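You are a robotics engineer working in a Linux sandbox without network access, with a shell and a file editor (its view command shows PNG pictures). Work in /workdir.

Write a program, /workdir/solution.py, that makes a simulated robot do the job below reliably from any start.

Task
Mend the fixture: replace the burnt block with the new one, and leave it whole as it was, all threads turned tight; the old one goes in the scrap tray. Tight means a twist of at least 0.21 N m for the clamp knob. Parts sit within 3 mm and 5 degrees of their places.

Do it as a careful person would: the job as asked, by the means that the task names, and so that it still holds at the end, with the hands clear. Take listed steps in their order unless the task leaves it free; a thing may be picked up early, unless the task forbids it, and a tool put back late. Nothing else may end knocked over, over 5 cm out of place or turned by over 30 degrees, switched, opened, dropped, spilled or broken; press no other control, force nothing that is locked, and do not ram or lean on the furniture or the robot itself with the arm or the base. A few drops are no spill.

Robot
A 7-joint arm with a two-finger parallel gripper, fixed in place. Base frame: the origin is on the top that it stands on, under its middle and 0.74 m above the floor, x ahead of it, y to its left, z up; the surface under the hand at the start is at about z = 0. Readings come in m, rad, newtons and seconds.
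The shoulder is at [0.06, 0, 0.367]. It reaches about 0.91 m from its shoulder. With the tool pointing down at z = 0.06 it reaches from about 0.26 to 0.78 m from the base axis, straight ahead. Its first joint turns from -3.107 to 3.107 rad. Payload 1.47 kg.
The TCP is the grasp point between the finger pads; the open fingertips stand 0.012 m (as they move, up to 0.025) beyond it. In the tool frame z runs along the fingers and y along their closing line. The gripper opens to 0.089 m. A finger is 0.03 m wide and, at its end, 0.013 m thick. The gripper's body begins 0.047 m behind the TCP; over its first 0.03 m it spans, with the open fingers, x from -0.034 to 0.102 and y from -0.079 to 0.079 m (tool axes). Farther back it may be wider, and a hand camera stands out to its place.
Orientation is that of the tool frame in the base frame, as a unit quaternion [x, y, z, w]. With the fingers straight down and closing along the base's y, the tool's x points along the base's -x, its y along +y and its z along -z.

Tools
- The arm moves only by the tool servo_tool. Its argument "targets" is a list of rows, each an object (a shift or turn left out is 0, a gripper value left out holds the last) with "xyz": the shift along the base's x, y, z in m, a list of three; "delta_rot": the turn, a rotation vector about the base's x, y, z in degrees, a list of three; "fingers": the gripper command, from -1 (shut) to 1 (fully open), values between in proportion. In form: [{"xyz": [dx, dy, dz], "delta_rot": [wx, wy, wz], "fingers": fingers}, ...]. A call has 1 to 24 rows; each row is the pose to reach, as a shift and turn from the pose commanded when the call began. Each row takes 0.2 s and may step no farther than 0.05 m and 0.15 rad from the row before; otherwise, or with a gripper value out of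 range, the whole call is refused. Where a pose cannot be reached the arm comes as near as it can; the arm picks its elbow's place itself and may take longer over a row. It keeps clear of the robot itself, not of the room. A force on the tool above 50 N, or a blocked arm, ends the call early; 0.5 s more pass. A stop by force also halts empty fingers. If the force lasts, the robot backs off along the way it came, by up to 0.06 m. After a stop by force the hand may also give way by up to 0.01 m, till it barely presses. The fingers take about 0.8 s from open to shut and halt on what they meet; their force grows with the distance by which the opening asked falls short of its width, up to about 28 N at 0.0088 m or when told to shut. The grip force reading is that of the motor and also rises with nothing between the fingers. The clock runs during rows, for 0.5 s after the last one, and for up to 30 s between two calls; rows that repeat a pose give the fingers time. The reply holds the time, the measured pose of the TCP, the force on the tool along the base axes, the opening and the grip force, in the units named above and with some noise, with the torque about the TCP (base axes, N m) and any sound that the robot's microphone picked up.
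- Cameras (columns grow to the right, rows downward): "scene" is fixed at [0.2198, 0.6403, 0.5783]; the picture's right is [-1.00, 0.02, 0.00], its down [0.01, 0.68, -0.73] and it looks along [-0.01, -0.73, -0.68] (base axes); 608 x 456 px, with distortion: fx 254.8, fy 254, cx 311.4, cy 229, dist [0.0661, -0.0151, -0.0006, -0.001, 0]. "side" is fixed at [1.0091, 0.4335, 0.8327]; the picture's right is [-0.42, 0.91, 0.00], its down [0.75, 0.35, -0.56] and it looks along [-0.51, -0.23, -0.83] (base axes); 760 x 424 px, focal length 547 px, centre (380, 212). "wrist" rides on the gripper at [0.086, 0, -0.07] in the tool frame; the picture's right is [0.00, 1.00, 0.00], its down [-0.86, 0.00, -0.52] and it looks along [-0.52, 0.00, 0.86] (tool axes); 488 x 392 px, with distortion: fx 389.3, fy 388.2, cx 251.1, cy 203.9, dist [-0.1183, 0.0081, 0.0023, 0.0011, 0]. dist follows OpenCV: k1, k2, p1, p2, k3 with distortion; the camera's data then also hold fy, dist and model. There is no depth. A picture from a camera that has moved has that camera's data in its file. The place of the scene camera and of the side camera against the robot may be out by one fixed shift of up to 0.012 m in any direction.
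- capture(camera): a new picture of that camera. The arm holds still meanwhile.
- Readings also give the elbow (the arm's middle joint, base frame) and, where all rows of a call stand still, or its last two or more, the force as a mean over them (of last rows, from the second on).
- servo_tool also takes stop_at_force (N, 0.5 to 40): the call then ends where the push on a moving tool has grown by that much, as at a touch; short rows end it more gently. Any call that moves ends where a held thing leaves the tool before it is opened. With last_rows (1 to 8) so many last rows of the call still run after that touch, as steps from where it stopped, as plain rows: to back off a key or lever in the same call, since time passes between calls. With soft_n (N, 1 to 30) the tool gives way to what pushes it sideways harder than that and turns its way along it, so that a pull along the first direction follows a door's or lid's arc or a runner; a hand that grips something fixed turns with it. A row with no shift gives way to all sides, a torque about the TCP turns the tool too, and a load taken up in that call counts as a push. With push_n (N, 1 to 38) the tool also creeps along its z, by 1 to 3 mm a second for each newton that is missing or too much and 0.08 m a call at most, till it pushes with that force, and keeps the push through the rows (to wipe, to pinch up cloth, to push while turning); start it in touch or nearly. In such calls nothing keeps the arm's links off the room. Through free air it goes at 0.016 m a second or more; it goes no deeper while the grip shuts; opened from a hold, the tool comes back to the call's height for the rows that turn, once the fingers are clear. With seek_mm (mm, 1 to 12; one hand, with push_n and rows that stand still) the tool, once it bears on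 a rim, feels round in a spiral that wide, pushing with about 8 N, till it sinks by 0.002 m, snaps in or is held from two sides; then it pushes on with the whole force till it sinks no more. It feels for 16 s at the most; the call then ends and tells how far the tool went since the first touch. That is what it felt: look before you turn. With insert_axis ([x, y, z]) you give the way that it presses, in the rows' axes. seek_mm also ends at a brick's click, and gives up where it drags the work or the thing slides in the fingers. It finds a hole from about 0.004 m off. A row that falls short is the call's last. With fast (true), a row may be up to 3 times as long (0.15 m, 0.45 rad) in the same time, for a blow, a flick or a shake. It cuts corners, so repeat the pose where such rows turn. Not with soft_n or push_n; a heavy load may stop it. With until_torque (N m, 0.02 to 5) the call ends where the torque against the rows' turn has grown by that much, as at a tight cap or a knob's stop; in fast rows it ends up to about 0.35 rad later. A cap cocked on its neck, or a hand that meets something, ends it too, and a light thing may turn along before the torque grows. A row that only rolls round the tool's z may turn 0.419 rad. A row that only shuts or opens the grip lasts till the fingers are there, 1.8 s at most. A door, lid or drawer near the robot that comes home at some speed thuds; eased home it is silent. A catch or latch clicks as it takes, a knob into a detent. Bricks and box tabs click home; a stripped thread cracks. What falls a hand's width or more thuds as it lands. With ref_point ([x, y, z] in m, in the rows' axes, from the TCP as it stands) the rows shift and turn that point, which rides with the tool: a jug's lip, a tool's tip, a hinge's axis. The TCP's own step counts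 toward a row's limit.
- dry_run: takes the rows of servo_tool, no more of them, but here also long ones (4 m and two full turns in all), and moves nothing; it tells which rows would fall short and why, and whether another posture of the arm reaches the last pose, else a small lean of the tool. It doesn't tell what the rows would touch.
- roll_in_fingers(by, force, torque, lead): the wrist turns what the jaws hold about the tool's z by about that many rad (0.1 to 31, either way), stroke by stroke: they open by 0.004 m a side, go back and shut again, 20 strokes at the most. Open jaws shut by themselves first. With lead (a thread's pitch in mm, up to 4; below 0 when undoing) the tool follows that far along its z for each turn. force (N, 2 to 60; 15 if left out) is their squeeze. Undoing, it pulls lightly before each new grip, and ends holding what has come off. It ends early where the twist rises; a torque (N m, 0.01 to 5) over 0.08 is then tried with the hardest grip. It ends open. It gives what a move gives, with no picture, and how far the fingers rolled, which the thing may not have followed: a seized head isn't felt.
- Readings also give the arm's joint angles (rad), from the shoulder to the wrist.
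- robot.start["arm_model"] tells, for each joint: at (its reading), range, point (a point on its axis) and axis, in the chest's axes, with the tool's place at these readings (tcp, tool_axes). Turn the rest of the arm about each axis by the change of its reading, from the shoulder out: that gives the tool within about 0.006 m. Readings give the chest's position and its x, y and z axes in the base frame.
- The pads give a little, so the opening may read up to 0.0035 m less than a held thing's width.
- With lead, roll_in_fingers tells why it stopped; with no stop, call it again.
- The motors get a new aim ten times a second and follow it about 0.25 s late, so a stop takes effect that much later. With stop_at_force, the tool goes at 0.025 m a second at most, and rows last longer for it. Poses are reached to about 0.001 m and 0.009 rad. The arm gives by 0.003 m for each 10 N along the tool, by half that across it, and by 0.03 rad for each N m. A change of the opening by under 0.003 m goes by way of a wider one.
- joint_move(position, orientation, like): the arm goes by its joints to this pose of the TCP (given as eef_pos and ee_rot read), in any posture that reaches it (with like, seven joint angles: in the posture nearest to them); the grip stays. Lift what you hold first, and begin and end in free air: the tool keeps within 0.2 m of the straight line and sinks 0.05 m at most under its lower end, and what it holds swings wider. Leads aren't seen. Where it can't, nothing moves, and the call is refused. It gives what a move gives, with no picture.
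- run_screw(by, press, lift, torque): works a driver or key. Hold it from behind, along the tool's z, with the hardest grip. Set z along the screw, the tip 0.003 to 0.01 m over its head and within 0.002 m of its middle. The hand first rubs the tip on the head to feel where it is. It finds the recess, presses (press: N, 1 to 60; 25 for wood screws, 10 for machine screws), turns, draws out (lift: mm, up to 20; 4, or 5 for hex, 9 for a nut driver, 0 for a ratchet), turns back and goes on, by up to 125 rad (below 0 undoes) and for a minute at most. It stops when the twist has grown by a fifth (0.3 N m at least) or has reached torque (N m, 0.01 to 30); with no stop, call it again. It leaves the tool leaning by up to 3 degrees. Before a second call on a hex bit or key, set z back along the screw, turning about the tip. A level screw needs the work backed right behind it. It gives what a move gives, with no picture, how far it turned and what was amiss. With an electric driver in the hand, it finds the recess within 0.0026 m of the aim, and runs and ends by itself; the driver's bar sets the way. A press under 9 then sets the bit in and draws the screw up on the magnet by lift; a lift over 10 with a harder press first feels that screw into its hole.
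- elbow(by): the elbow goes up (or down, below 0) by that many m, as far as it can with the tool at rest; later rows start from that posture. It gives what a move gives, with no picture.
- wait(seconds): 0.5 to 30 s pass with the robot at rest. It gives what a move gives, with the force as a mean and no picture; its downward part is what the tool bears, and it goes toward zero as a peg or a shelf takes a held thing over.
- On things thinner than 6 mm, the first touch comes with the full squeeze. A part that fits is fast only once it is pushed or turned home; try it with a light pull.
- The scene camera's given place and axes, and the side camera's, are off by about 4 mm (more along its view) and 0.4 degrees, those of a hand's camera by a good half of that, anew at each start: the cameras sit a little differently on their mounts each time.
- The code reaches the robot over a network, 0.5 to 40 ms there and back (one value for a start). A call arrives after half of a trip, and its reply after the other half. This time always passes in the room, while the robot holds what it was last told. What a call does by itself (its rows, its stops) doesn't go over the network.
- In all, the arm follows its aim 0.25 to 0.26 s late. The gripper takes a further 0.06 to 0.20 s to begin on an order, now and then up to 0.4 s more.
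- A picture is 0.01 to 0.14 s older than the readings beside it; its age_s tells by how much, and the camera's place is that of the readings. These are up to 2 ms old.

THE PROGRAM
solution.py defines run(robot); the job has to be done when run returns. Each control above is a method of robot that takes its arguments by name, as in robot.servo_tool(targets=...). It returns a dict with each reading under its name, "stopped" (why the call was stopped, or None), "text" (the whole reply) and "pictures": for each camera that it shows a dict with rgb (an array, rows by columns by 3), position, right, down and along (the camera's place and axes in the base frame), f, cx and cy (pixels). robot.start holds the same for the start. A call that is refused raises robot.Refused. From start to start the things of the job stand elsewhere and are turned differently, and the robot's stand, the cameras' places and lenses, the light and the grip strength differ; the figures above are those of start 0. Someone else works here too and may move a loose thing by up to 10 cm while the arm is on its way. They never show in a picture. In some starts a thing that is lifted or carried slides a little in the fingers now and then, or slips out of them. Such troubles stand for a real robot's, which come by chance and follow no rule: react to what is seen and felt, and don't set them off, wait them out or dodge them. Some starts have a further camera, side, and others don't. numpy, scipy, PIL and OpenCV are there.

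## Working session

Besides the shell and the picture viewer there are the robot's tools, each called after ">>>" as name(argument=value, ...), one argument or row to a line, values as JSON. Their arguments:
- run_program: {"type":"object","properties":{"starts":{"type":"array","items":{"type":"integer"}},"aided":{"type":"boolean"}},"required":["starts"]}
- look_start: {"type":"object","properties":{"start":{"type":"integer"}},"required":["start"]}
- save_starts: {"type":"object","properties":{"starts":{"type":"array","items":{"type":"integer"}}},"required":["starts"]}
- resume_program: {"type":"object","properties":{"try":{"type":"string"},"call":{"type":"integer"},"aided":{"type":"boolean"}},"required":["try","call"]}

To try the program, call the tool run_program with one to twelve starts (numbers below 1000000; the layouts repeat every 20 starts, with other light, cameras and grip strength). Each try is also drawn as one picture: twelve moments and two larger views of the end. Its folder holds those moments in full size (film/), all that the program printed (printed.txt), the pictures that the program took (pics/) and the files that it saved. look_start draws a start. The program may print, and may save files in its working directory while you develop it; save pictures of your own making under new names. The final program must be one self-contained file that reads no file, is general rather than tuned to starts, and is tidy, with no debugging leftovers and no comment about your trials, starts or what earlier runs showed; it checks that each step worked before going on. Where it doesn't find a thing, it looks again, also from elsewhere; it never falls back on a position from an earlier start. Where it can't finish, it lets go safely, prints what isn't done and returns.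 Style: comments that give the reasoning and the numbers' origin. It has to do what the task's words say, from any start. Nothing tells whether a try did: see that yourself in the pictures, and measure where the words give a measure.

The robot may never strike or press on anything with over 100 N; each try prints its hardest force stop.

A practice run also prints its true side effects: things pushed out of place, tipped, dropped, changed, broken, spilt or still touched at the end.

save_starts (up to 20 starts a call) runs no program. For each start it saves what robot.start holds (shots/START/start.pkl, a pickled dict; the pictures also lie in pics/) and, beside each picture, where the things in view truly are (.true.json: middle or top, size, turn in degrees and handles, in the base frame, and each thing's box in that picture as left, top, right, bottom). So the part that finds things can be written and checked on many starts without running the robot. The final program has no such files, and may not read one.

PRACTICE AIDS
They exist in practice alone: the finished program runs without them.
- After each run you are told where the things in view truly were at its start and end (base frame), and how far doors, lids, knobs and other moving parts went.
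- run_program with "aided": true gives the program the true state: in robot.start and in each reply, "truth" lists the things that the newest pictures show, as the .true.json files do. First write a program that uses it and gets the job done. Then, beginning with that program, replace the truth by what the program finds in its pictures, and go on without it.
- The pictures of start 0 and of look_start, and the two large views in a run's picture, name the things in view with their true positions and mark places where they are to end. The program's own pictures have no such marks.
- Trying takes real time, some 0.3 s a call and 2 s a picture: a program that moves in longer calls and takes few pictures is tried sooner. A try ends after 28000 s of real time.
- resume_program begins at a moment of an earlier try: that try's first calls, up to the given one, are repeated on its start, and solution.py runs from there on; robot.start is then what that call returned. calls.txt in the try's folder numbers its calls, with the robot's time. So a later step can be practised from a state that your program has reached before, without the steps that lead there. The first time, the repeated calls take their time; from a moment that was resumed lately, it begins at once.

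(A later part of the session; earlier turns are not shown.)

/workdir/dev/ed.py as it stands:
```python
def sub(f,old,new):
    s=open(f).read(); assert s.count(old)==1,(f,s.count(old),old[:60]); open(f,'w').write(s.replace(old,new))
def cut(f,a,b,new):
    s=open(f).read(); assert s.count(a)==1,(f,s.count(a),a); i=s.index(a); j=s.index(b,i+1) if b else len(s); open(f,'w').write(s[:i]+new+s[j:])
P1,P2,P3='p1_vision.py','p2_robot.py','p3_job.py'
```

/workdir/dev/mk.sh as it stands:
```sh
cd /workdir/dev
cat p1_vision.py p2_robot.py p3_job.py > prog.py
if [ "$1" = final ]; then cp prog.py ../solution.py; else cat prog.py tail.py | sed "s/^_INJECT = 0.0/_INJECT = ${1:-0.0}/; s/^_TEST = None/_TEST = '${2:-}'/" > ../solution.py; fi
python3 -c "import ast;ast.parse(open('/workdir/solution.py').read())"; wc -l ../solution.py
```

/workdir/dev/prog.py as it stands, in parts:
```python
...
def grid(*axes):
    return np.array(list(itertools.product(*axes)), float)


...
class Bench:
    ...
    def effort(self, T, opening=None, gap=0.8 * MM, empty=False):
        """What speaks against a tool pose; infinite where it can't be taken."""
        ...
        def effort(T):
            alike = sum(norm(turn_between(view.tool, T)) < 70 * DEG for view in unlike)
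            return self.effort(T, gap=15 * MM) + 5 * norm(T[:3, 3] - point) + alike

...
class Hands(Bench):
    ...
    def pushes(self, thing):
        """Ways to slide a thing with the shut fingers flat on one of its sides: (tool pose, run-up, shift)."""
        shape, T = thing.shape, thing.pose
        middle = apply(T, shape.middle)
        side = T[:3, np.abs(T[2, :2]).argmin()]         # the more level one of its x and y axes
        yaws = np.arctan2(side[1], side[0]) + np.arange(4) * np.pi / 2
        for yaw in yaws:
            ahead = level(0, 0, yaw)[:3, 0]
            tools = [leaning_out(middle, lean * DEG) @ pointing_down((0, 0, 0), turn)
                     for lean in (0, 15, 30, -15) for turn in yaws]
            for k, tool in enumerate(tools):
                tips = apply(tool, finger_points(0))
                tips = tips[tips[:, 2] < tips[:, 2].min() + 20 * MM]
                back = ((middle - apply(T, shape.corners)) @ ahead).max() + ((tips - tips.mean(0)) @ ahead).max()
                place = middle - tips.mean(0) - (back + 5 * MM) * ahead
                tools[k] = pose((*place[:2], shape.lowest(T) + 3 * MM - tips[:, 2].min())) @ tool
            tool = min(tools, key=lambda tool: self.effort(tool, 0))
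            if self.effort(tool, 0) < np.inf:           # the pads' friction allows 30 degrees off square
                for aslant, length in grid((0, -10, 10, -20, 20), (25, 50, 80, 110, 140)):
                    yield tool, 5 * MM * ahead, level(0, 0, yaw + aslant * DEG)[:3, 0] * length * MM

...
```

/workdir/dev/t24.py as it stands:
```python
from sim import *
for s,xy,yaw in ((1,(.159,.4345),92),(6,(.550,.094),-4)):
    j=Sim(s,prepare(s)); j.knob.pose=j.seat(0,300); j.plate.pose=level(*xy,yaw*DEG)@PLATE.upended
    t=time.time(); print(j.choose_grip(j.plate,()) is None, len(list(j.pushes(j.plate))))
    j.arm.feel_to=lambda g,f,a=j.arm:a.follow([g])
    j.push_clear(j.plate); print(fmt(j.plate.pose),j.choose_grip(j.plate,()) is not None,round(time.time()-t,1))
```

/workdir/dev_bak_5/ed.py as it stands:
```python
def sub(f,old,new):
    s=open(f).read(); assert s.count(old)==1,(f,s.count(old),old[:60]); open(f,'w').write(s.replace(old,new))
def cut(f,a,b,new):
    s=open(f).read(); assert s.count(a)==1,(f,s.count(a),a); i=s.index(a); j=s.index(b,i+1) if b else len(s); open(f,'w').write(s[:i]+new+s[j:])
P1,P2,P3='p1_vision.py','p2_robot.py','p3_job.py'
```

>>> run_program(
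  starts=[281,286,294,283],
  aided=true,
)

```text
start 281: the program ran to its end; ended at 767 s after 287 calls; force stops 0; side effects: none; picture: runs/050_start281/film.png
truly, at the start (base frame, m): block middle [0.25, 0.428, 0.026], turned 90.0 degrees; block middle [0.278, 0.273, 0.013], turned 7.0 degrees; guide plate middle [0.25, 0.48, 0.036], turned 90.0 degrees; clamp knob middle [0.25, 0.48, 0.057], turned 90.0 degrees; burnt block middle [0.25, 0.532, 0.026], turned 90.0 degrees; scrap top [0.24, 0.752, 0.004], turned 103.0 degrees; exchange stand middle [0.339, 0.253, 0.005], turned 90.0 degrees
truly, at the end (base frame, m): block middle [0.25, 0.428, 0.026], turned 90.0 degrees; block middle [0.25, 0.532, 0.026], turned 89.0 degrees; guide plate middle [0.25, 0.479, 0.036], turned 89.0 degrees; clamp knob middle [0.25, 0.48, 0.057], turned -22.0 degrees; burnt block middle [0.24, 0.752, 0.014], turned 103.0 degrees; scrap top [0.24, 0.752, 0.004], turned 103.0 degrees; fixture leaflet middle [-0.019, 0.557, 0.133], turned 99.0 degrees; exchange stand middle [0.339, 0.253, 0.005], turned 90.0 degrees
#128 dragged new block to [256.1, 317.2, 2.8] yaw 6.5 tilt 7.9
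#164 dragged guide plate to [142.6, 601.0, -0.0] yaw 90.0 tilt 0.0
#194 dragged knob to [373.8, 389.6, 0.0] yaw -11.2 tilt 0.0
#286 The fixture is mended; the knob took 0.37 N m.
cpu 113 calls 287

start 286: the program ran to its end; ended at 779 s after 284 calls; force stops 0; side effects: none; picture: runs/050_start286/film.png
truly, at the start (base frame, m): block middle [0.522, 0.2, 0.026], turned -180.0 degrees; block middle [0.74, -0.007, 0.01], turned -166.0 degrees; guide plate middle [0.47, 0.2, 0.036], turned -180.0 degrees; clamp knob middle [0.47, 0.2, 0.057], turned -180.0 degrees; burnt block middle [0.418, 0.2, 0.026], turned -180.0 degrees; scrap top [0.279, 0.227, 0.004], turned -177.0 degrees; fixture leaflet middle [0.442, -0.022, 0.133], turned 176.0 degrees
truly, at the end (base frame, m): block middle [0.522, 0.2, 0.026], turned 180.0 degrees; block middle [0.418, 0.2, 0.026], turned 180.0 degrees; guide plate middle [0.47, 0.201, 0.036], turned 180.0 degrees; clamp knob middle [0.47, 0.2, 0.057], turned 80.0 degrees; burnt block middle [0.28, 0.227, 0.014], turned -177.0 degrees; scrap top [0.279, 0.227, 0.004], turned -177.0 degrees; fixture leaflet middle [0.442, -0.022, 0.133], turned 176.0 degrees; scrap tray middle [0.279, 0.227, 0.014], turned -177.0 degrees
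#129 the fingers have no room at the new block; trying again
#179 dragged guide plate to [705.3, 142.3, 0.0] yaw -0.1 tilt 0.0
#210 dragged knob to [501.6, 313.2, 0.0] yaw -27.3 tilt 0.0
#283 The fixture is mended; the knob took 0.36 N m.
cpu 94 calls 284

start 294: the program ran to its end; ended at 822 s after 295 calls; force stops 0; side effects: none; picture: runs/050_start294/film.png
truly, at the start (base frame, m): block middle [0.25, -0.572, 0.026], turned 90.0 degrees; block middle [0.259, -0.728, 0.01], turned 26.0 degrees; guide plate middle [0.25, -0.52, 0.036], turned 90.0 degrees; clamp knob middle [0.25, -0.52, 0.057], turned 90.0 degrees; burnt block middle [0.25, -0.468, 0.026], turned 90.0 degrees; scrap top [0.274, -0.263, 0.004], turned 74.0 degrees; scrap tray middle [0.274, -0.263, 0.014], turned 74.0 degrees; fixture leaflet middle [-0.076, -0.503, 0.133], turned 79.0 degrees; exchange stand middle [0.138, -0.636, 0.005], turned 82.0 degrees
truly, at the end (base frame, m): block middle [0.25, -0.572, 0.026], turned 90.0 degrees; block middle [0.25, -0.468, 0.026], turned 90.0 degrees; guide plate middle [0.251, -0.521, 0.036], turned 90.0 degrees; clamp knob middle [0.25, -0.52, 0.057], turned 13.0 degrees; burnt block middle [0.274, -0.263, 0.014], turned 74.0 degrees; scrap top [0.274, -0.263, 0.004], turned 74.0 degrees; exchange stand middle [0.138, -0.636, 0.005], turned 82.0 degrees; fixture leaflet middle [-0.076, -0.503, 0.133], turned 79.0 degrees; scrap tray middle [0.274, -0.263, 0.014], turned 74.0 degrees
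#114 dragged new block to [243.2, -679.3, -0.0] yaw 25.9 tilt 0.0
#165 dragged guide plate to [366.3, -509.2, -0.0] yaw 90.1 tilt 0.0
#203 dragged knob to [126.7, -523.8, 0.0] yaw -146.5 tilt 0.0
#294 The fixture is mended; the knob took 0.40 N m.
cpu 130 calls 295

start 283: the program ran to its end; ended at 796 s after 287 calls; force stops 0; side effects: none; picture: runs/050_start283/film.png
truly, at the start (base frame, m): block middle [0.2, 0.378, 0.026], turned 90.0 degrees; block middle [0.316, 0.388, 0.01], turned -76.0 degrees; guide plate middle [0.2, 0.43, 0.036], turned 90.0 degrees; clamp knob middle [0.2, 0.43, 0.057], turned 90.0 degrees; burnt block middle [0.2, 0.482, 0.026], turned 90.0 degrees; scrap top [0.21, 0.735, 0.004], turned 89.0 degrees; fixture leaflet middle [-0.144, 0.486, 0.133], turned 93.0 degrees; exchange stand middle [0.146, 0.219, 0.005], turned 81.0 degrees
truly, at the end (base frame, m): block middle [0.2, 0.378, 0.026], turned 90.0 degrees; block middle [0.2, 0.482, 0.026], turned -90.0 degrees; guide plate middle [0.2, 0.429, 0.036], turned 89.0 degrees; clamp knob middle [0.2, 0.43, 0.057], turned -20.0 degrees; burnt block middle [0.21, 0.736, 0.014], turned 88.0 degrees; scrap top [0.21, 0.735, 0.004], turned 89.0 degrees; exchange stand middle [0.146, 0.219, 0.005], turned 81.0 degrees; fixture leaflet middle [-0.144, 0.486, 0.133], turned 93.0 degrees
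#114 dragged new block to [303.9, 436.0, -0.0] yaw 103.6 tilt 0.0
#181 dragged guide plate to [48.7, 579.0, 0.0] yaw 90.3 tilt 0.0
#219 dragged knob to [65.2, 430.0, 0.0] yaw 11.1 tilt 0.0
#286 The fixture is mended; the knob took 0.38 N m.
cpu 106 calls 287
```

```bash
cd /workdir/dev; for s in 281 286 294 283; do awk '/ drag /{p=1;print;next} p&&/stopped/{print} p&&/recognise/{print;p=0}' ../runs/050_start$s/log.txt | cut -c1-125; done
```

```text
 #122 drag new block from [279.0, 273.7, 2.8] yaw 6.5 tilt 7.9
 #131 recognise1 new block 0.91 [264.0, 317.2, -0.0] yaw 6.2 tilt 0.0 ERR [0.0, 0.2, -0.0] dyaw 0.2 truetilt 0
 #159 drag guide plate from [134.6, 578.7, -0.0] yaw 90.0 tilt 0.0
 #167 recognise1 guide plate 1.00 [136.4, 601.4, 0.0] yaw 90.3 tilt 0.0 ERR [-0.6, -0.6, 0.0] dyaw -0.7 truetilt 0
 #189 drag knob from [375.0, 415.0, 0.0] yaw -11.2 tilt 0.0
 #197 recognise1 knob 1.00 [369.8, 391.0, 0.0] yaw -11.9 tilt 0.0 ERR [-0.2, -0.0, 0.0] dyaw -33.9 truetilt 0
 #129 drag new block from [739.5, -5.9, -0.0] yaw 13.7 tilt 0.0
 #131 recognise1 new block 1.00 [739.4, -5.8, 0.0] yaw 13.4 tilt 0.0 ERR [-0.6, 1.2, 0.0] dyaw -0.6 truetilt 0
 #172 drag guide plate from [630.9, 115.8, 0.0] yaw -0.1 tilt 0.0
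 #182 recognise1 guide plate 1.00 [703.1, 118.7, -0.0] yaw -4.5 tilt 0.0 ERR [0.1, 0.7, -0.0] dyaw -0.5 truetilt 0
 #203 drag knob from [479.8, 323.5, 0.0] yaw -27.3 tilt 0.0
 #213 recognise1 knob 0.91 [534.2, 289.2, 0.0] yaw -11.8 tilt 0.0 ERR [0.2, 0.2, 0.0] dyaw 13.2 truetilt 0
 #109 drag new block from [258.6, -727.6, -0.0] yaw 25.9 tilt 0.0
 #117 recognise1 new block 1.00 [239.3, -682.8, -0.0] yaw 29.8 tilt 0.0 ERR [0.3, 0.2, -0.0] dyaw -0.2 truetilt 0
 #158 drag guide plate from [375.1, -485.5, -0.0] yaw 90.1 tilt 0.0
 #168 recognise1 guide plate 0.77 [374.0, -509.6, -0.0] yaw 91.2 tilt 0.0 ERR [-0.0, -0.6, -0.0] dyaw 0.2 truetilt 0
 #198 drag knob from [119.8, -499.5, 0.0] yaw -146.5 tilt 0.0
 #206 recognise1 knob 0.99 [131.8, -520.0, 0.0] yaw -148.4 tilt 0.0 ERR [-0.2, 0.0, 0.0] dyaw -9.4 truetilt 0
 #109 drag new block from [315.1, 387.7, -0.0] yaw 103.6 tilt 0.0
 #117 recognise1 new block 0.00 [303.9, 436.0, 0.0] yaw 103.6 tilt 0.0 ERR [18.9, 91.0, 0.0] dyaw -4.4 truetilt 0
 #175 drag guide plate from [74.8, 578.1, 0.0] yaw 90.3 tilt 0.0
 #184 recognise1 guide plate 1.00 [49.9, 578.0, 0.0] yaw 90.5 tilt 0.0 ERR [-0.1, -1.0, 0.0] dyaw -0.5 truetilt 0
 #213 drag knob from [90.6, 430.0, 0.0] yaw 11.1 tilt 0.0
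 #222 recognise1 knob 1.00 [64.7, 426.2, 0.0] yaw 8.8 tilt 0.0 ERR [-0.3, -0.8, 0.0] dyaw -65.2 truetilt 0
```

```bash
cd /workdir/dev; cat > /tmp/e.py <<'EOF'
from ed import *
sub(P3,'''            if self.effort(tool, 0) < np.inf:           # the pads' friction allows 30 degrees off square
                for aslant, length in grid((0, -10, 10, -20, 20), (25, 50, 80, 110, 140)):
''','''            if self.effort(tool, 0) < np.inf:           # far off square, the fingers would slide along the side
                for aslant, length in grid((0, -10, 10), (25, 50, 80, 110, 140)):
''')
EOF
PYTHONPATH=. python3 /tmp/e.py; bash mk.sh final; awk 'length>120' prog.py; OMP_NUM_THREADS=1 python3 t24.py; cd ..; cp -r dev dev_bak_6; python3 -m pyflakes solution.py 2>&1 | head; md5sum solution.py; grep -n -i "start \|trial\|run [0-9]\|debug" solution.py | grep "#" | head
```

```text
1881 ../solution.py
True 45
[153.8 459.   12. ] yaw 92.0 tilt 180.0 True 3.3
True 45
[689.2 108.6  12. ] yaw -4.0 tilt 180.0 True 2.7
python3.13: No module named pyflakes
a55e60426d78a8b06038eae887164eb9  solution.py
213:THREAD_START = 49.5     # height of the knob's foot when it rests on the first turn
```

>>> run_program(
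  starts=[1040,1041,1042,1043,1044,1045,1046,1047,1048,1049],
)

```text
start 1040: the program ran to its end; ended at 704 s after 283 calls; force stops 0; side effects: none; picture: runs/051_start1040/film.png
truly, at the start (base frame, m): block middle [0.572, 0.15, 0.026], turned -180.0 degrees; block middle [0.756, 0.249, 0.01], turned -113.0 degrees; guide plate middle [0.52, 0.15, 0.036], turned -180.0 degrees; clamp knob middle [0.52, 0.15, 0.057], turned -180.0 degrees; burnt block middle [0.468, 0.15, 0.026], turned -180.0 degrees; scrap top [0.251, 0.218, 0.004], turned -174.0 degrees; scrap tray middle [0.251, 0.218, 0.014], turned -174.0 degrees
truly, at the end (base frame, m): block middle [0.572, 0.15, 0.026], turned 180.0 degrees; block middle [0.468, 0.15, 0.026], turned 180.0 degrees; guide plate middle [0.519, 0.149, 0.036], turned 180.0 degrees; clamp knob middle [0.52, 0.15, 0.057], turned 96.0 degrees; burnt block middle [0.262, 0.219, 0.014], turned -174.0 degrees; scrap top [0.251, 0.218, 0.004], turned -174.0 degrees; fixture leaflet middle [0.517, -0.14, 0.133], turned 171.0 degrees; exchange stand middle [0.738, 0.086, 0.005], turned -160.0 degrees
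done: find the fixture, the new block and the tray
done: take the knob off
the guide plate has slipped out of the fingers; trying again
done: take the plate off
done: scrap the burnt block
done: fit the new block
done: check the other block
the guide plate has slipped out of the fingers; trying again
done: put the plate on
done: put the knob on and tighten it
The fixture is mended; the knob took 0.37 N m.

start 1041: the program ran to its end; ended at 647 s after 255 calls; force stops 0; side effects: none; picture: runs/051_start1041/film.png
truly, at the start (base frame, m): block middle [0.25, 0.428, 0.026], turned 90.0 degrees; block middle [0.278, 0.273, 0.013], turned 7.0 degrees; guide plate middle [0.25, 0.48, 0.036], turned 90.0 degrees; clamp knob middle [0.25, 0.48, 0.057], turned 90.0 degrees; burnt block middle [0.25, 0.532, 0.026], turned 90.0 degrees; scrap top [0.24, 0.752, 0.004], turned 103.0 degrees; exchange stand middle [0.339, 0.253, 0.005], turned 90.0 degrees
truly, at the end (base frame, m): block middle [0.25, 0.428, 0.026], turned 90.0 degrees; block middle [0.25, 0.532, 0.026], turned 90.0 degrees; guide plate middle [0.249, 0.479, 0.036], turned 90.0 degrees; clamp knob middle [0.25, 0.48, 0.057], turned -10.0 degrees; burnt block middle [0.238, 0.754, 0.014], turned 100.0 degrees; scrap top [0.24, 0.752, 0.004], turned 103.0 degrees; fixture leaflet middle [-0.019, 0.557, 0.133], turned 99.0 degrees; exchange stand middle [0.339, 0.253, 0.005], turned 90.0 degrees
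done: find the fixture, the new block and the tray
done: take the knob off
done: take the plate off
done: scrap the burnt block
done: fit the new block
done: check the other block
done: put the plate on
done: put the knob on and tighten it
The fixture is mended; the knob took 0.36 N m.

start 1042: the program ran to its end; ended at 691 s after 299 calls; force stops 0; side effects: none; picture: runs/051_start1042/film.png
truly, at the start (base frame, m): block middle [0.572, 0.25, 0.026], turned -180.0 degrees; block middle [0.537, 0.164, 0.01], turned 9.0 degrees; guide plate middle [0.52, 0.25, 0.036], turned -180.0 degrees; clamp knob middle [0.52, 0.25, 0.057], turned -180.0 degrees; burnt block middle [0.468, 0.25, 0.026], turned -180.0 degrees; scrap top [0.297, 0.347, 0.004], turned -159.0 degrees; fixture leaflet middle [0.598, -0.009, 0.133], turned 172.0 degrees; scrap tray middle [0.297, 0.347, 0.014], turned -159.0 degrees; exchange stand middle [0.732, 0.196, 0.005], turned 147.0 degrees
truly, at the end (base frame, m): block middle [0.572, 0.25, 0.026], turned 180.0 degrees; block middle [0.468, 0.25, 0.026], turned 0.0 degrees; guide plate middle [0.519, 0.251, 0.036], turned 180.0 degrees; clamp knob middle [0.52, 0.25, 0.057], turned 87.0 degrees; burnt block middle [0.294, 0.345, 0.014], turned -159.0 degrees; scrap top [0.297, 0.347, 0.004], turned -159.0 degrees; fixture leaflet middle [0.598, -0.009, 0.133], turned 172.0 degrees; exchange stand middle [0.732, 0.196, 0.005], turned 147.0 degrees; scrap tray middle [0.297, 0.347, 0.014], turned -159.0 degrees
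done: find the fixture, the new block and the tray
done: take the knob off
done: take the plate off
done: scrap the burnt block
the new block is no longer as it was; trying again
done: fit the new block
done: check the other block
done: put the plate on
done: put the knob on and tighten it
The fixture is mended; the knob took 0.36 N m.

start 1043: the program ran to its end; ended at 661 s after 248 calls; force stops 0; side effects: none; picture: runs/051_start1043/film.png
truly, at the start (base frame, m): block middle [0.2, 0.378, 0.026], turned 90.0 degrees; block middle [0.316, 0.388, 0.01], turned -76.0 degrees; guide plate middle [0.2, 0.43, 0.036], turned 90.0 degrees; clamp knob middle [0.2, 0.43, 0.057], turned 90.0 degrees; burnt block middle [0.2, 0.482, 0.026], turned 90.0 degrees; scrap top [0.21, 0.735, 0.004], turned 89.0 degrees; exchange stand middle [0.146, 0.219, 0.005], turned 81.0 degrees
truly, at the end (base frame, m): block middle [0.2, 0.378, 0.026], turned 90.0 degrees; block middle [0.2, 0.482, 0.026], turned -90.0 degrees; guide plate middle [0.199, 0.43, 0.036], turned 90.0 degrees; clamp knob middle [0.2, 0.43, 0.057], turned 2.0 degrees; burnt block middle [0.209, 0.732, 0.014], turned 89.0 degrees; scrap top [0.21, 0.735, 0.004], turned 89.0 degrees; exchange stand middle [0.146, 0.219, 0.005], turned 81.0 degrees; fixture leaflet middle [-0.144, 0.486, 0.133], turned 93.0 degrees
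done: find the fixture, the new block and the tray
done: take the knob off
done: take the plate off
done: scrap the burnt block
done: fit the new block
done: check the other block
the guide plate is no longer as it was; trying again
done: put the plate on
done: put the knob on and tighten it
The fixture is mended; the knob took 0.37 N m.

start 1044: the program ran to its end; ended at 666 s after 268 calls; force stops 0; side effects: none; picture: runs/051_start1044/film.png
truly, at the start (base frame, m): block middle [0.25, 0.428, 0.026], turned 90.0 degrees; block middle [0.277, 0.143, 0.01], turned -31.0 degrees; guide plate middle [0.25, 0.48, 0.036], turned 90.0 degrees; clamp knob middle [0.25, 0.48, 0.057], turned 90.0 degrees; burnt block middle [0.25, 0.532, 0.026], turned 90.0 degrees; scrap top [0.245, 0.716, 0.004], turned 82.0 degrees; fixture leaflet middle [-0.05, 0.426, 0.133], turned 108.0 degrees; exchange stand middle [0.176, 0.301, 0.005], turned 110.0 degrees
truly, at the end (base frame, m): block middle [0.25, 0.428, 0.026], turned 90.0 degrees; block middle [0.251, 0.532, 0.026], turned 90.0 degrees; guide plate middle [0.25, 0.479, 0.036], turned 89.0 degrees; clamp knob middle [0.25, 0.48, 0.057], turned -11.0 degrees; burnt block middle [0.247, 0.715, 0.014], turned 81.0 degrees; scrap top [0.245, 0.716, 0.004], turned 82.0 degrees; fixture leaflet middle [-0.05, 0.426, 0.133], turned 108.0 degrees; exchange stand middle [0.176, 0.301, 0.005], turned 110.0 degrees; scrap tray middle [0.245, 0.716, 0.014], turned 82.0 degrees
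done: find the fixture, the new block and the tray
done: take the knob off
done: take the plate off
done: scrap the burnt block
done: fit the new block
done: check the other block
done: put the plate on
done: put the knob on and tighten it
The fixture is mended; the knob took 0.37 N m.

start 1045: the program ran to its end; ended at 721 s after 265 calls; force stops 0; side effects: none; picture: runs/051_start1045/film.png
truly, at the start (base frame, m): block middle [0.2, -0.522, 0.026], turned 90.0 degrees; block middle [0.215, -0.662, 0.01], turned -8.0 degrees; guide plate middle [0.2, -0.47, 0.036], turned 90.0 degrees; clamp knob middle [0.2, -0.47, 0.057], turned 90.0 degrees; burnt block middle [0.2, -0.418, 0.026], turned 90.0 degrees; scrap top [0.1, -0.209, 0.004], turned 55.0 degrees; fixture leaflet middle [-0.04, -0.586, 0.133], turned 87.0 degrees; scrap tray middle [0.1, -0.209, 0.014], turned 55.0 degrees
truly, at the end (base frame, m): block middle [0.2, -0.522, 0.026], turned 90.0 degrees; block middle [0.2, -0.418, 0.026], turned -90.0 degrees; guide plate middle [0.2, -0.471, 0.036], turned 89.0 degrees; clamp knob middle [0.2, -0.47, 0.057], turned 133.0 degrees; burnt block middle [0.104, -0.213, 0.014], turned 56.0 degrees; scrap top [0.1, -0.209, 0.004], turned 55.0 degrees; fixture leaflet middle [-0.04, -0.586, 0.133], turned 87.0 degrees
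done: find the fixture, the new block and the tray
done: take the knob off
done: take the plate off
done: scrap the burnt block
done: fit the new block
done: check the other block
done: put the plate on
done: put the knob on and tighten it
The fixture is mended; the knob took 0.37 N m.

start 1046: the program ran to its end; ended at 674 s after 271 calls; force stops 0; side effects: none; picture: runs/051_start1046/film.png
truly, at the start (base frame, m): block middle [0.522, 0.2, 0.026], turned -180.0 degrees; block middle [0.74, -0.007, 0.01], turned -166.0 degrees; guide plate middle [0.47, 0.2, 0.036], turned -180.0 degrees; clamp knob middle [0.47, 0.2, 0.057], turned -180.0 degrees; burnt block middle [0.418, 0.2, 0.026], turned -180.0 degrees; scrap top [0.279, 0.227, 0.004], turned -177.0 degrees; scrap tray middle [0.279, 0.227, 0.014], turned -177.0 degrees
truly, at the end (base frame, m): block middle [0.522, 0.2, 0.026], turned 180.0 degrees; block middle [0.418, 0.2, 0.026], turned 180.0 degrees; guide plate middle [0.47, 0.2, 0.036], turned 179.0 degrees; clamp knob middle [0.47, 0.2, 0.057], turned 110.0 degrees; burnt block middle [0.276, 0.227, 0.014], turned -178.0 degrees; scrap top [0.279, 0.227, 0.004], turned -177.0 degrees; fixture leaflet middle [0.442, -0.022, 0.133], turned 176.0 degrees; scrap tray middle [0.279, 0.227, 0.014], turned -177.0 degrees
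done: find the fixture, the new block and the tray
done: take the knob off
done: take the plate off
done: scrap the burnt block
done: fit the new block
done: check the other block
done: put the plate on
done: put the knob on and tighten it
The fixture is mended; the knob took 0.37 N m.

start 1047: the program ran to its end; ended at 701 s after 300 calls; force stops 0; side effects: none; picture: runs/051_start1047/film.png
truly, at the start (base frame, m): block middle [0.25, -0.572, 0.026], turned 90.0 degrees; block middle [0.2, -0.7, 0.01], turned 27.0 degrees; guide plate middle [0.25, -0.52, 0.036], turned 90.0 degrees; clamp knob middle [0.25, -0.52, 0.057], turned 90.0 degrees; burnt block middle [0.25, -0.468, 0.026], turned 90.0 degrees; scrap top [0.262, -0.324, 0.004], turned 101.0 degrees; fixture leaflet middle [-0.068, -0.465, 0.133], turned 80.0 degrees; scrap tray middle [0.262, -0.324, 0.014], turned 101.0 degrees
truly, at the end (base frame, m): block middle [0.25, -0.572, 0.026], turned 90.0 degrees; block middle [0.25, -0.468, 0.026], turned -90.0 degrees; guide plate middle [0.25, -0.521, 0.036], turned 89.0 degrees; clamp knob middle [0.25, -0.52, 0.057], turned 6.0 degrees; burnt block middle [0.262, -0.323, 0.014], turned 101.0 degrees; scrap top [0.262, -0.324, 0.004], turned 101.0 degrees; scrap tray middle [0.262, -0.324, 0.014], turned 101.0 degrees; exchange stand middle [0.317, -0.705, 0.005], turned 63.0 degrees; fixture leaflet middle [-0.068, -0.465, 0.133], turned 80.0 degrees
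done: find the fixture, the new block and the tray
done: take the knob off
done: take the plate off
done: scrap the burnt block
done: fit the new block
done: check the other block
done: put the plate on
done: put the knob on and tighten it
The fixture is mended; the knob took 0.39 N m.

start 1048: the program ran to its end; ended at 702 s after 267 calls; force stops 0; side effects: none; picture: runs/051_start1048/film.png
truly, at the start (base frame, m): block middle [0.428, -0.25, 0.026], turned 0.0 degrees; block middle [0.239, -0.3, 0.014], turned 94.0 degrees; guide plate middle [0.48, -0.25, 0.036], turned 0.0 degrees; clamp knob middle [0.48, -0.25, 0.057], turned 0.0 degrees; burnt block middle [0.532, -0.25, 0.026], turned 0.0 degrees; scrap top [0.708, -0.207, 0.004], turned 16.0 degrees; exchange stand middle [0.29, -0.313, 0.005], turned 8.0 degrees
truly, at the end (base frame, m): block middle [0.428, -0.25, 0.026], turned 0.0 degrees; block middle [0.532, -0.251, 0.026], turned 180.0 degrees; guide plate middle [0.48, -0.251, 0.036], turned 0.0 degrees; clamp knob middle [0.48, -0.25, 0.057], turned -100.0 degrees; burnt block middle [0.709, -0.208, 0.014], turned 16.0 degrees; scrap top [0.708, -0.207, 0.004], turned 16.0 degrees; exchange stand middle [0.29, -0.313, 0.005], turned 8.0 degrees; scrap tray middle [0.708, -0.207, 0.014], turned 16.0 degrees; fixture leaflet middle [0.608, 0.074, 0.133], turned -11.0 degrees
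done: find the fixture, the new block and the tray
done: take the knob off
done: take the plate off
done: scrap the burnt block
done: fit the new block
done: check the other block
done: put the plate on
done: put the knob on and tighten it
The fixture is mended; the knob took 0.37 N m.

start 1049: the program ran to its end; ended at 132 s after 72 calls; force stops 0; side effects: none; picture: runs/051_start1049/film.png
truly, at the start (base frame, m): block middle [0.2, 0.378, 0.026], turned 90.0 degrees; block middle [0.336, 0.221, 0.01], turned 113.0 degrees; guide plate middle [0.2, 0.43, 0.036], turned 90.0 degrees; clamp knob middle [0.2, 0.43, 0.057], turned 90.0 degrees; burnt block middle [0.2, 0.482, 0.026], turned 90.0 degrees; scrap top [0.232, 0.679, 0.004], turned 120.0 degrees; scrap tray middle [0.232, 0.679, 0.014], turned 120.0 degrees
truly, at the end (base frame, m): block middle [0.2, 0.378, 0.026], turned 90.0 degrees; block middle [0.336, 0.221, 0.01], turned 113.0 degrees; guide plate middle [0.2, 0.43, 0.036], turned 90.0 degrees; clamp knob middle [0.2, 0.43, 0.057], turned 90.0 degrees; burnt block middle [0.2, 0.482, 0.026], turned 90.0 degrees; scrap top [0.232, 0.679, 0.004], turned 120.0 degrees; fixture leaflet middle [-0.034, 0.546, 0.133], turned 96.0 degrees; scrap tray middle [0.232, 0.679, 0.014], turned 120.0 degrees
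Stopped: the fixture is nowhere to be seen. Not done: find the fixture, the new block and the tray, take the knob off, take the plate off, scrap the burnt block, fit the new block, check the other block, put the plate on, put the knob on and tighten it.
```

```bash
cd /workdir; ls runs | tail -15; ls runs/051_start1049 runs/051_start1049/pics; cat runs/051_start1049/printed.txt; cat dev/mk.sh
```

```text
049_start274
050_start281
050_start283
050_start286
050_start294
051_start1040
051_start1041
051_start1042
051_start1043
051_start1044
051_start1045
051_start1046
051_start1047
051_start1048
051_start1049
runs/051_start1049:
calls.txt
film
film.png
pics
printed.txt
solution.py

runs/051_start1049/pics:
000_scene.json
000_scene.png
000_side.json
000_side.png
000_wrist.json
000_wrist.png
006_wrist.json
006_wrist.png
009_wrist.json
009_wrist.png
011_wrist.json
011_wrist.png
014_wrist.json
014_wrist.png
017_wrist.json
017_wrist.png
020_wrist.json
020_wrist.png
023_wrist.json
023_wrist.png
026_wrist.json
026_wrist.png
027_scene.json
027_scene.png
028_side.json
028_side.png
031_wrist.json
031_wrist.png
033_wrist.json
033_wrist.png
036_wrist.json
036_wrist.png
038_wrist.json
038_wrist.png
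042_wrist.json
042_wrist.png
045_wrist.json
045_wrist.png
047_wrist.json
047_wrist.png
051_wrist.json
051_wrist.png
052_scene.json
052_scene.png
053_side.json
053_side.png
056_wrist.json
056_wrist.png
058_wrist.json
058_wrist.png
061_wrist.json
061_wrist.png
063_wrist.json
063_wrist.png
066_wrist.json
066_wrist.png
068_wrist.json
068_wrist.png
072_wrist.json
072_wrist.png
076_wrist.json
076_wrist.png
077_scene.json
077_scene.png
078_side.json
078_side.png
081_wrist.json
081_wrist.png
083_wrist.json
083_wrist.png
086_wrist.json
086_wrist.png
088_wrist.json
088_wrist.png
Stopped: the fixture is nowhere to be seen. Not done: find the fixture, the new block and the tray, take the knob off, take the plate off, scrap the burnt block, fit the new block, check the other block, put the plate on, put the knob on and tighten it.
cd /workdir/dev
cat p1_vision.py p2_robot.py p3_job.py > prog.py
if [ "$1" = final ]; then cp prog.py ../solution.py; else cat prog.py tail.py | sed "s/^_INJECT = 0.0/_INJECT = ${1:-0.0}/; s/^_TEST = None/_TEST = '${2:-}'/" > ../solution.py; fi
python3 -c "import ast;ast.parse(open('/workdir/solution.py').read())"; wc -l ../solution.py
```

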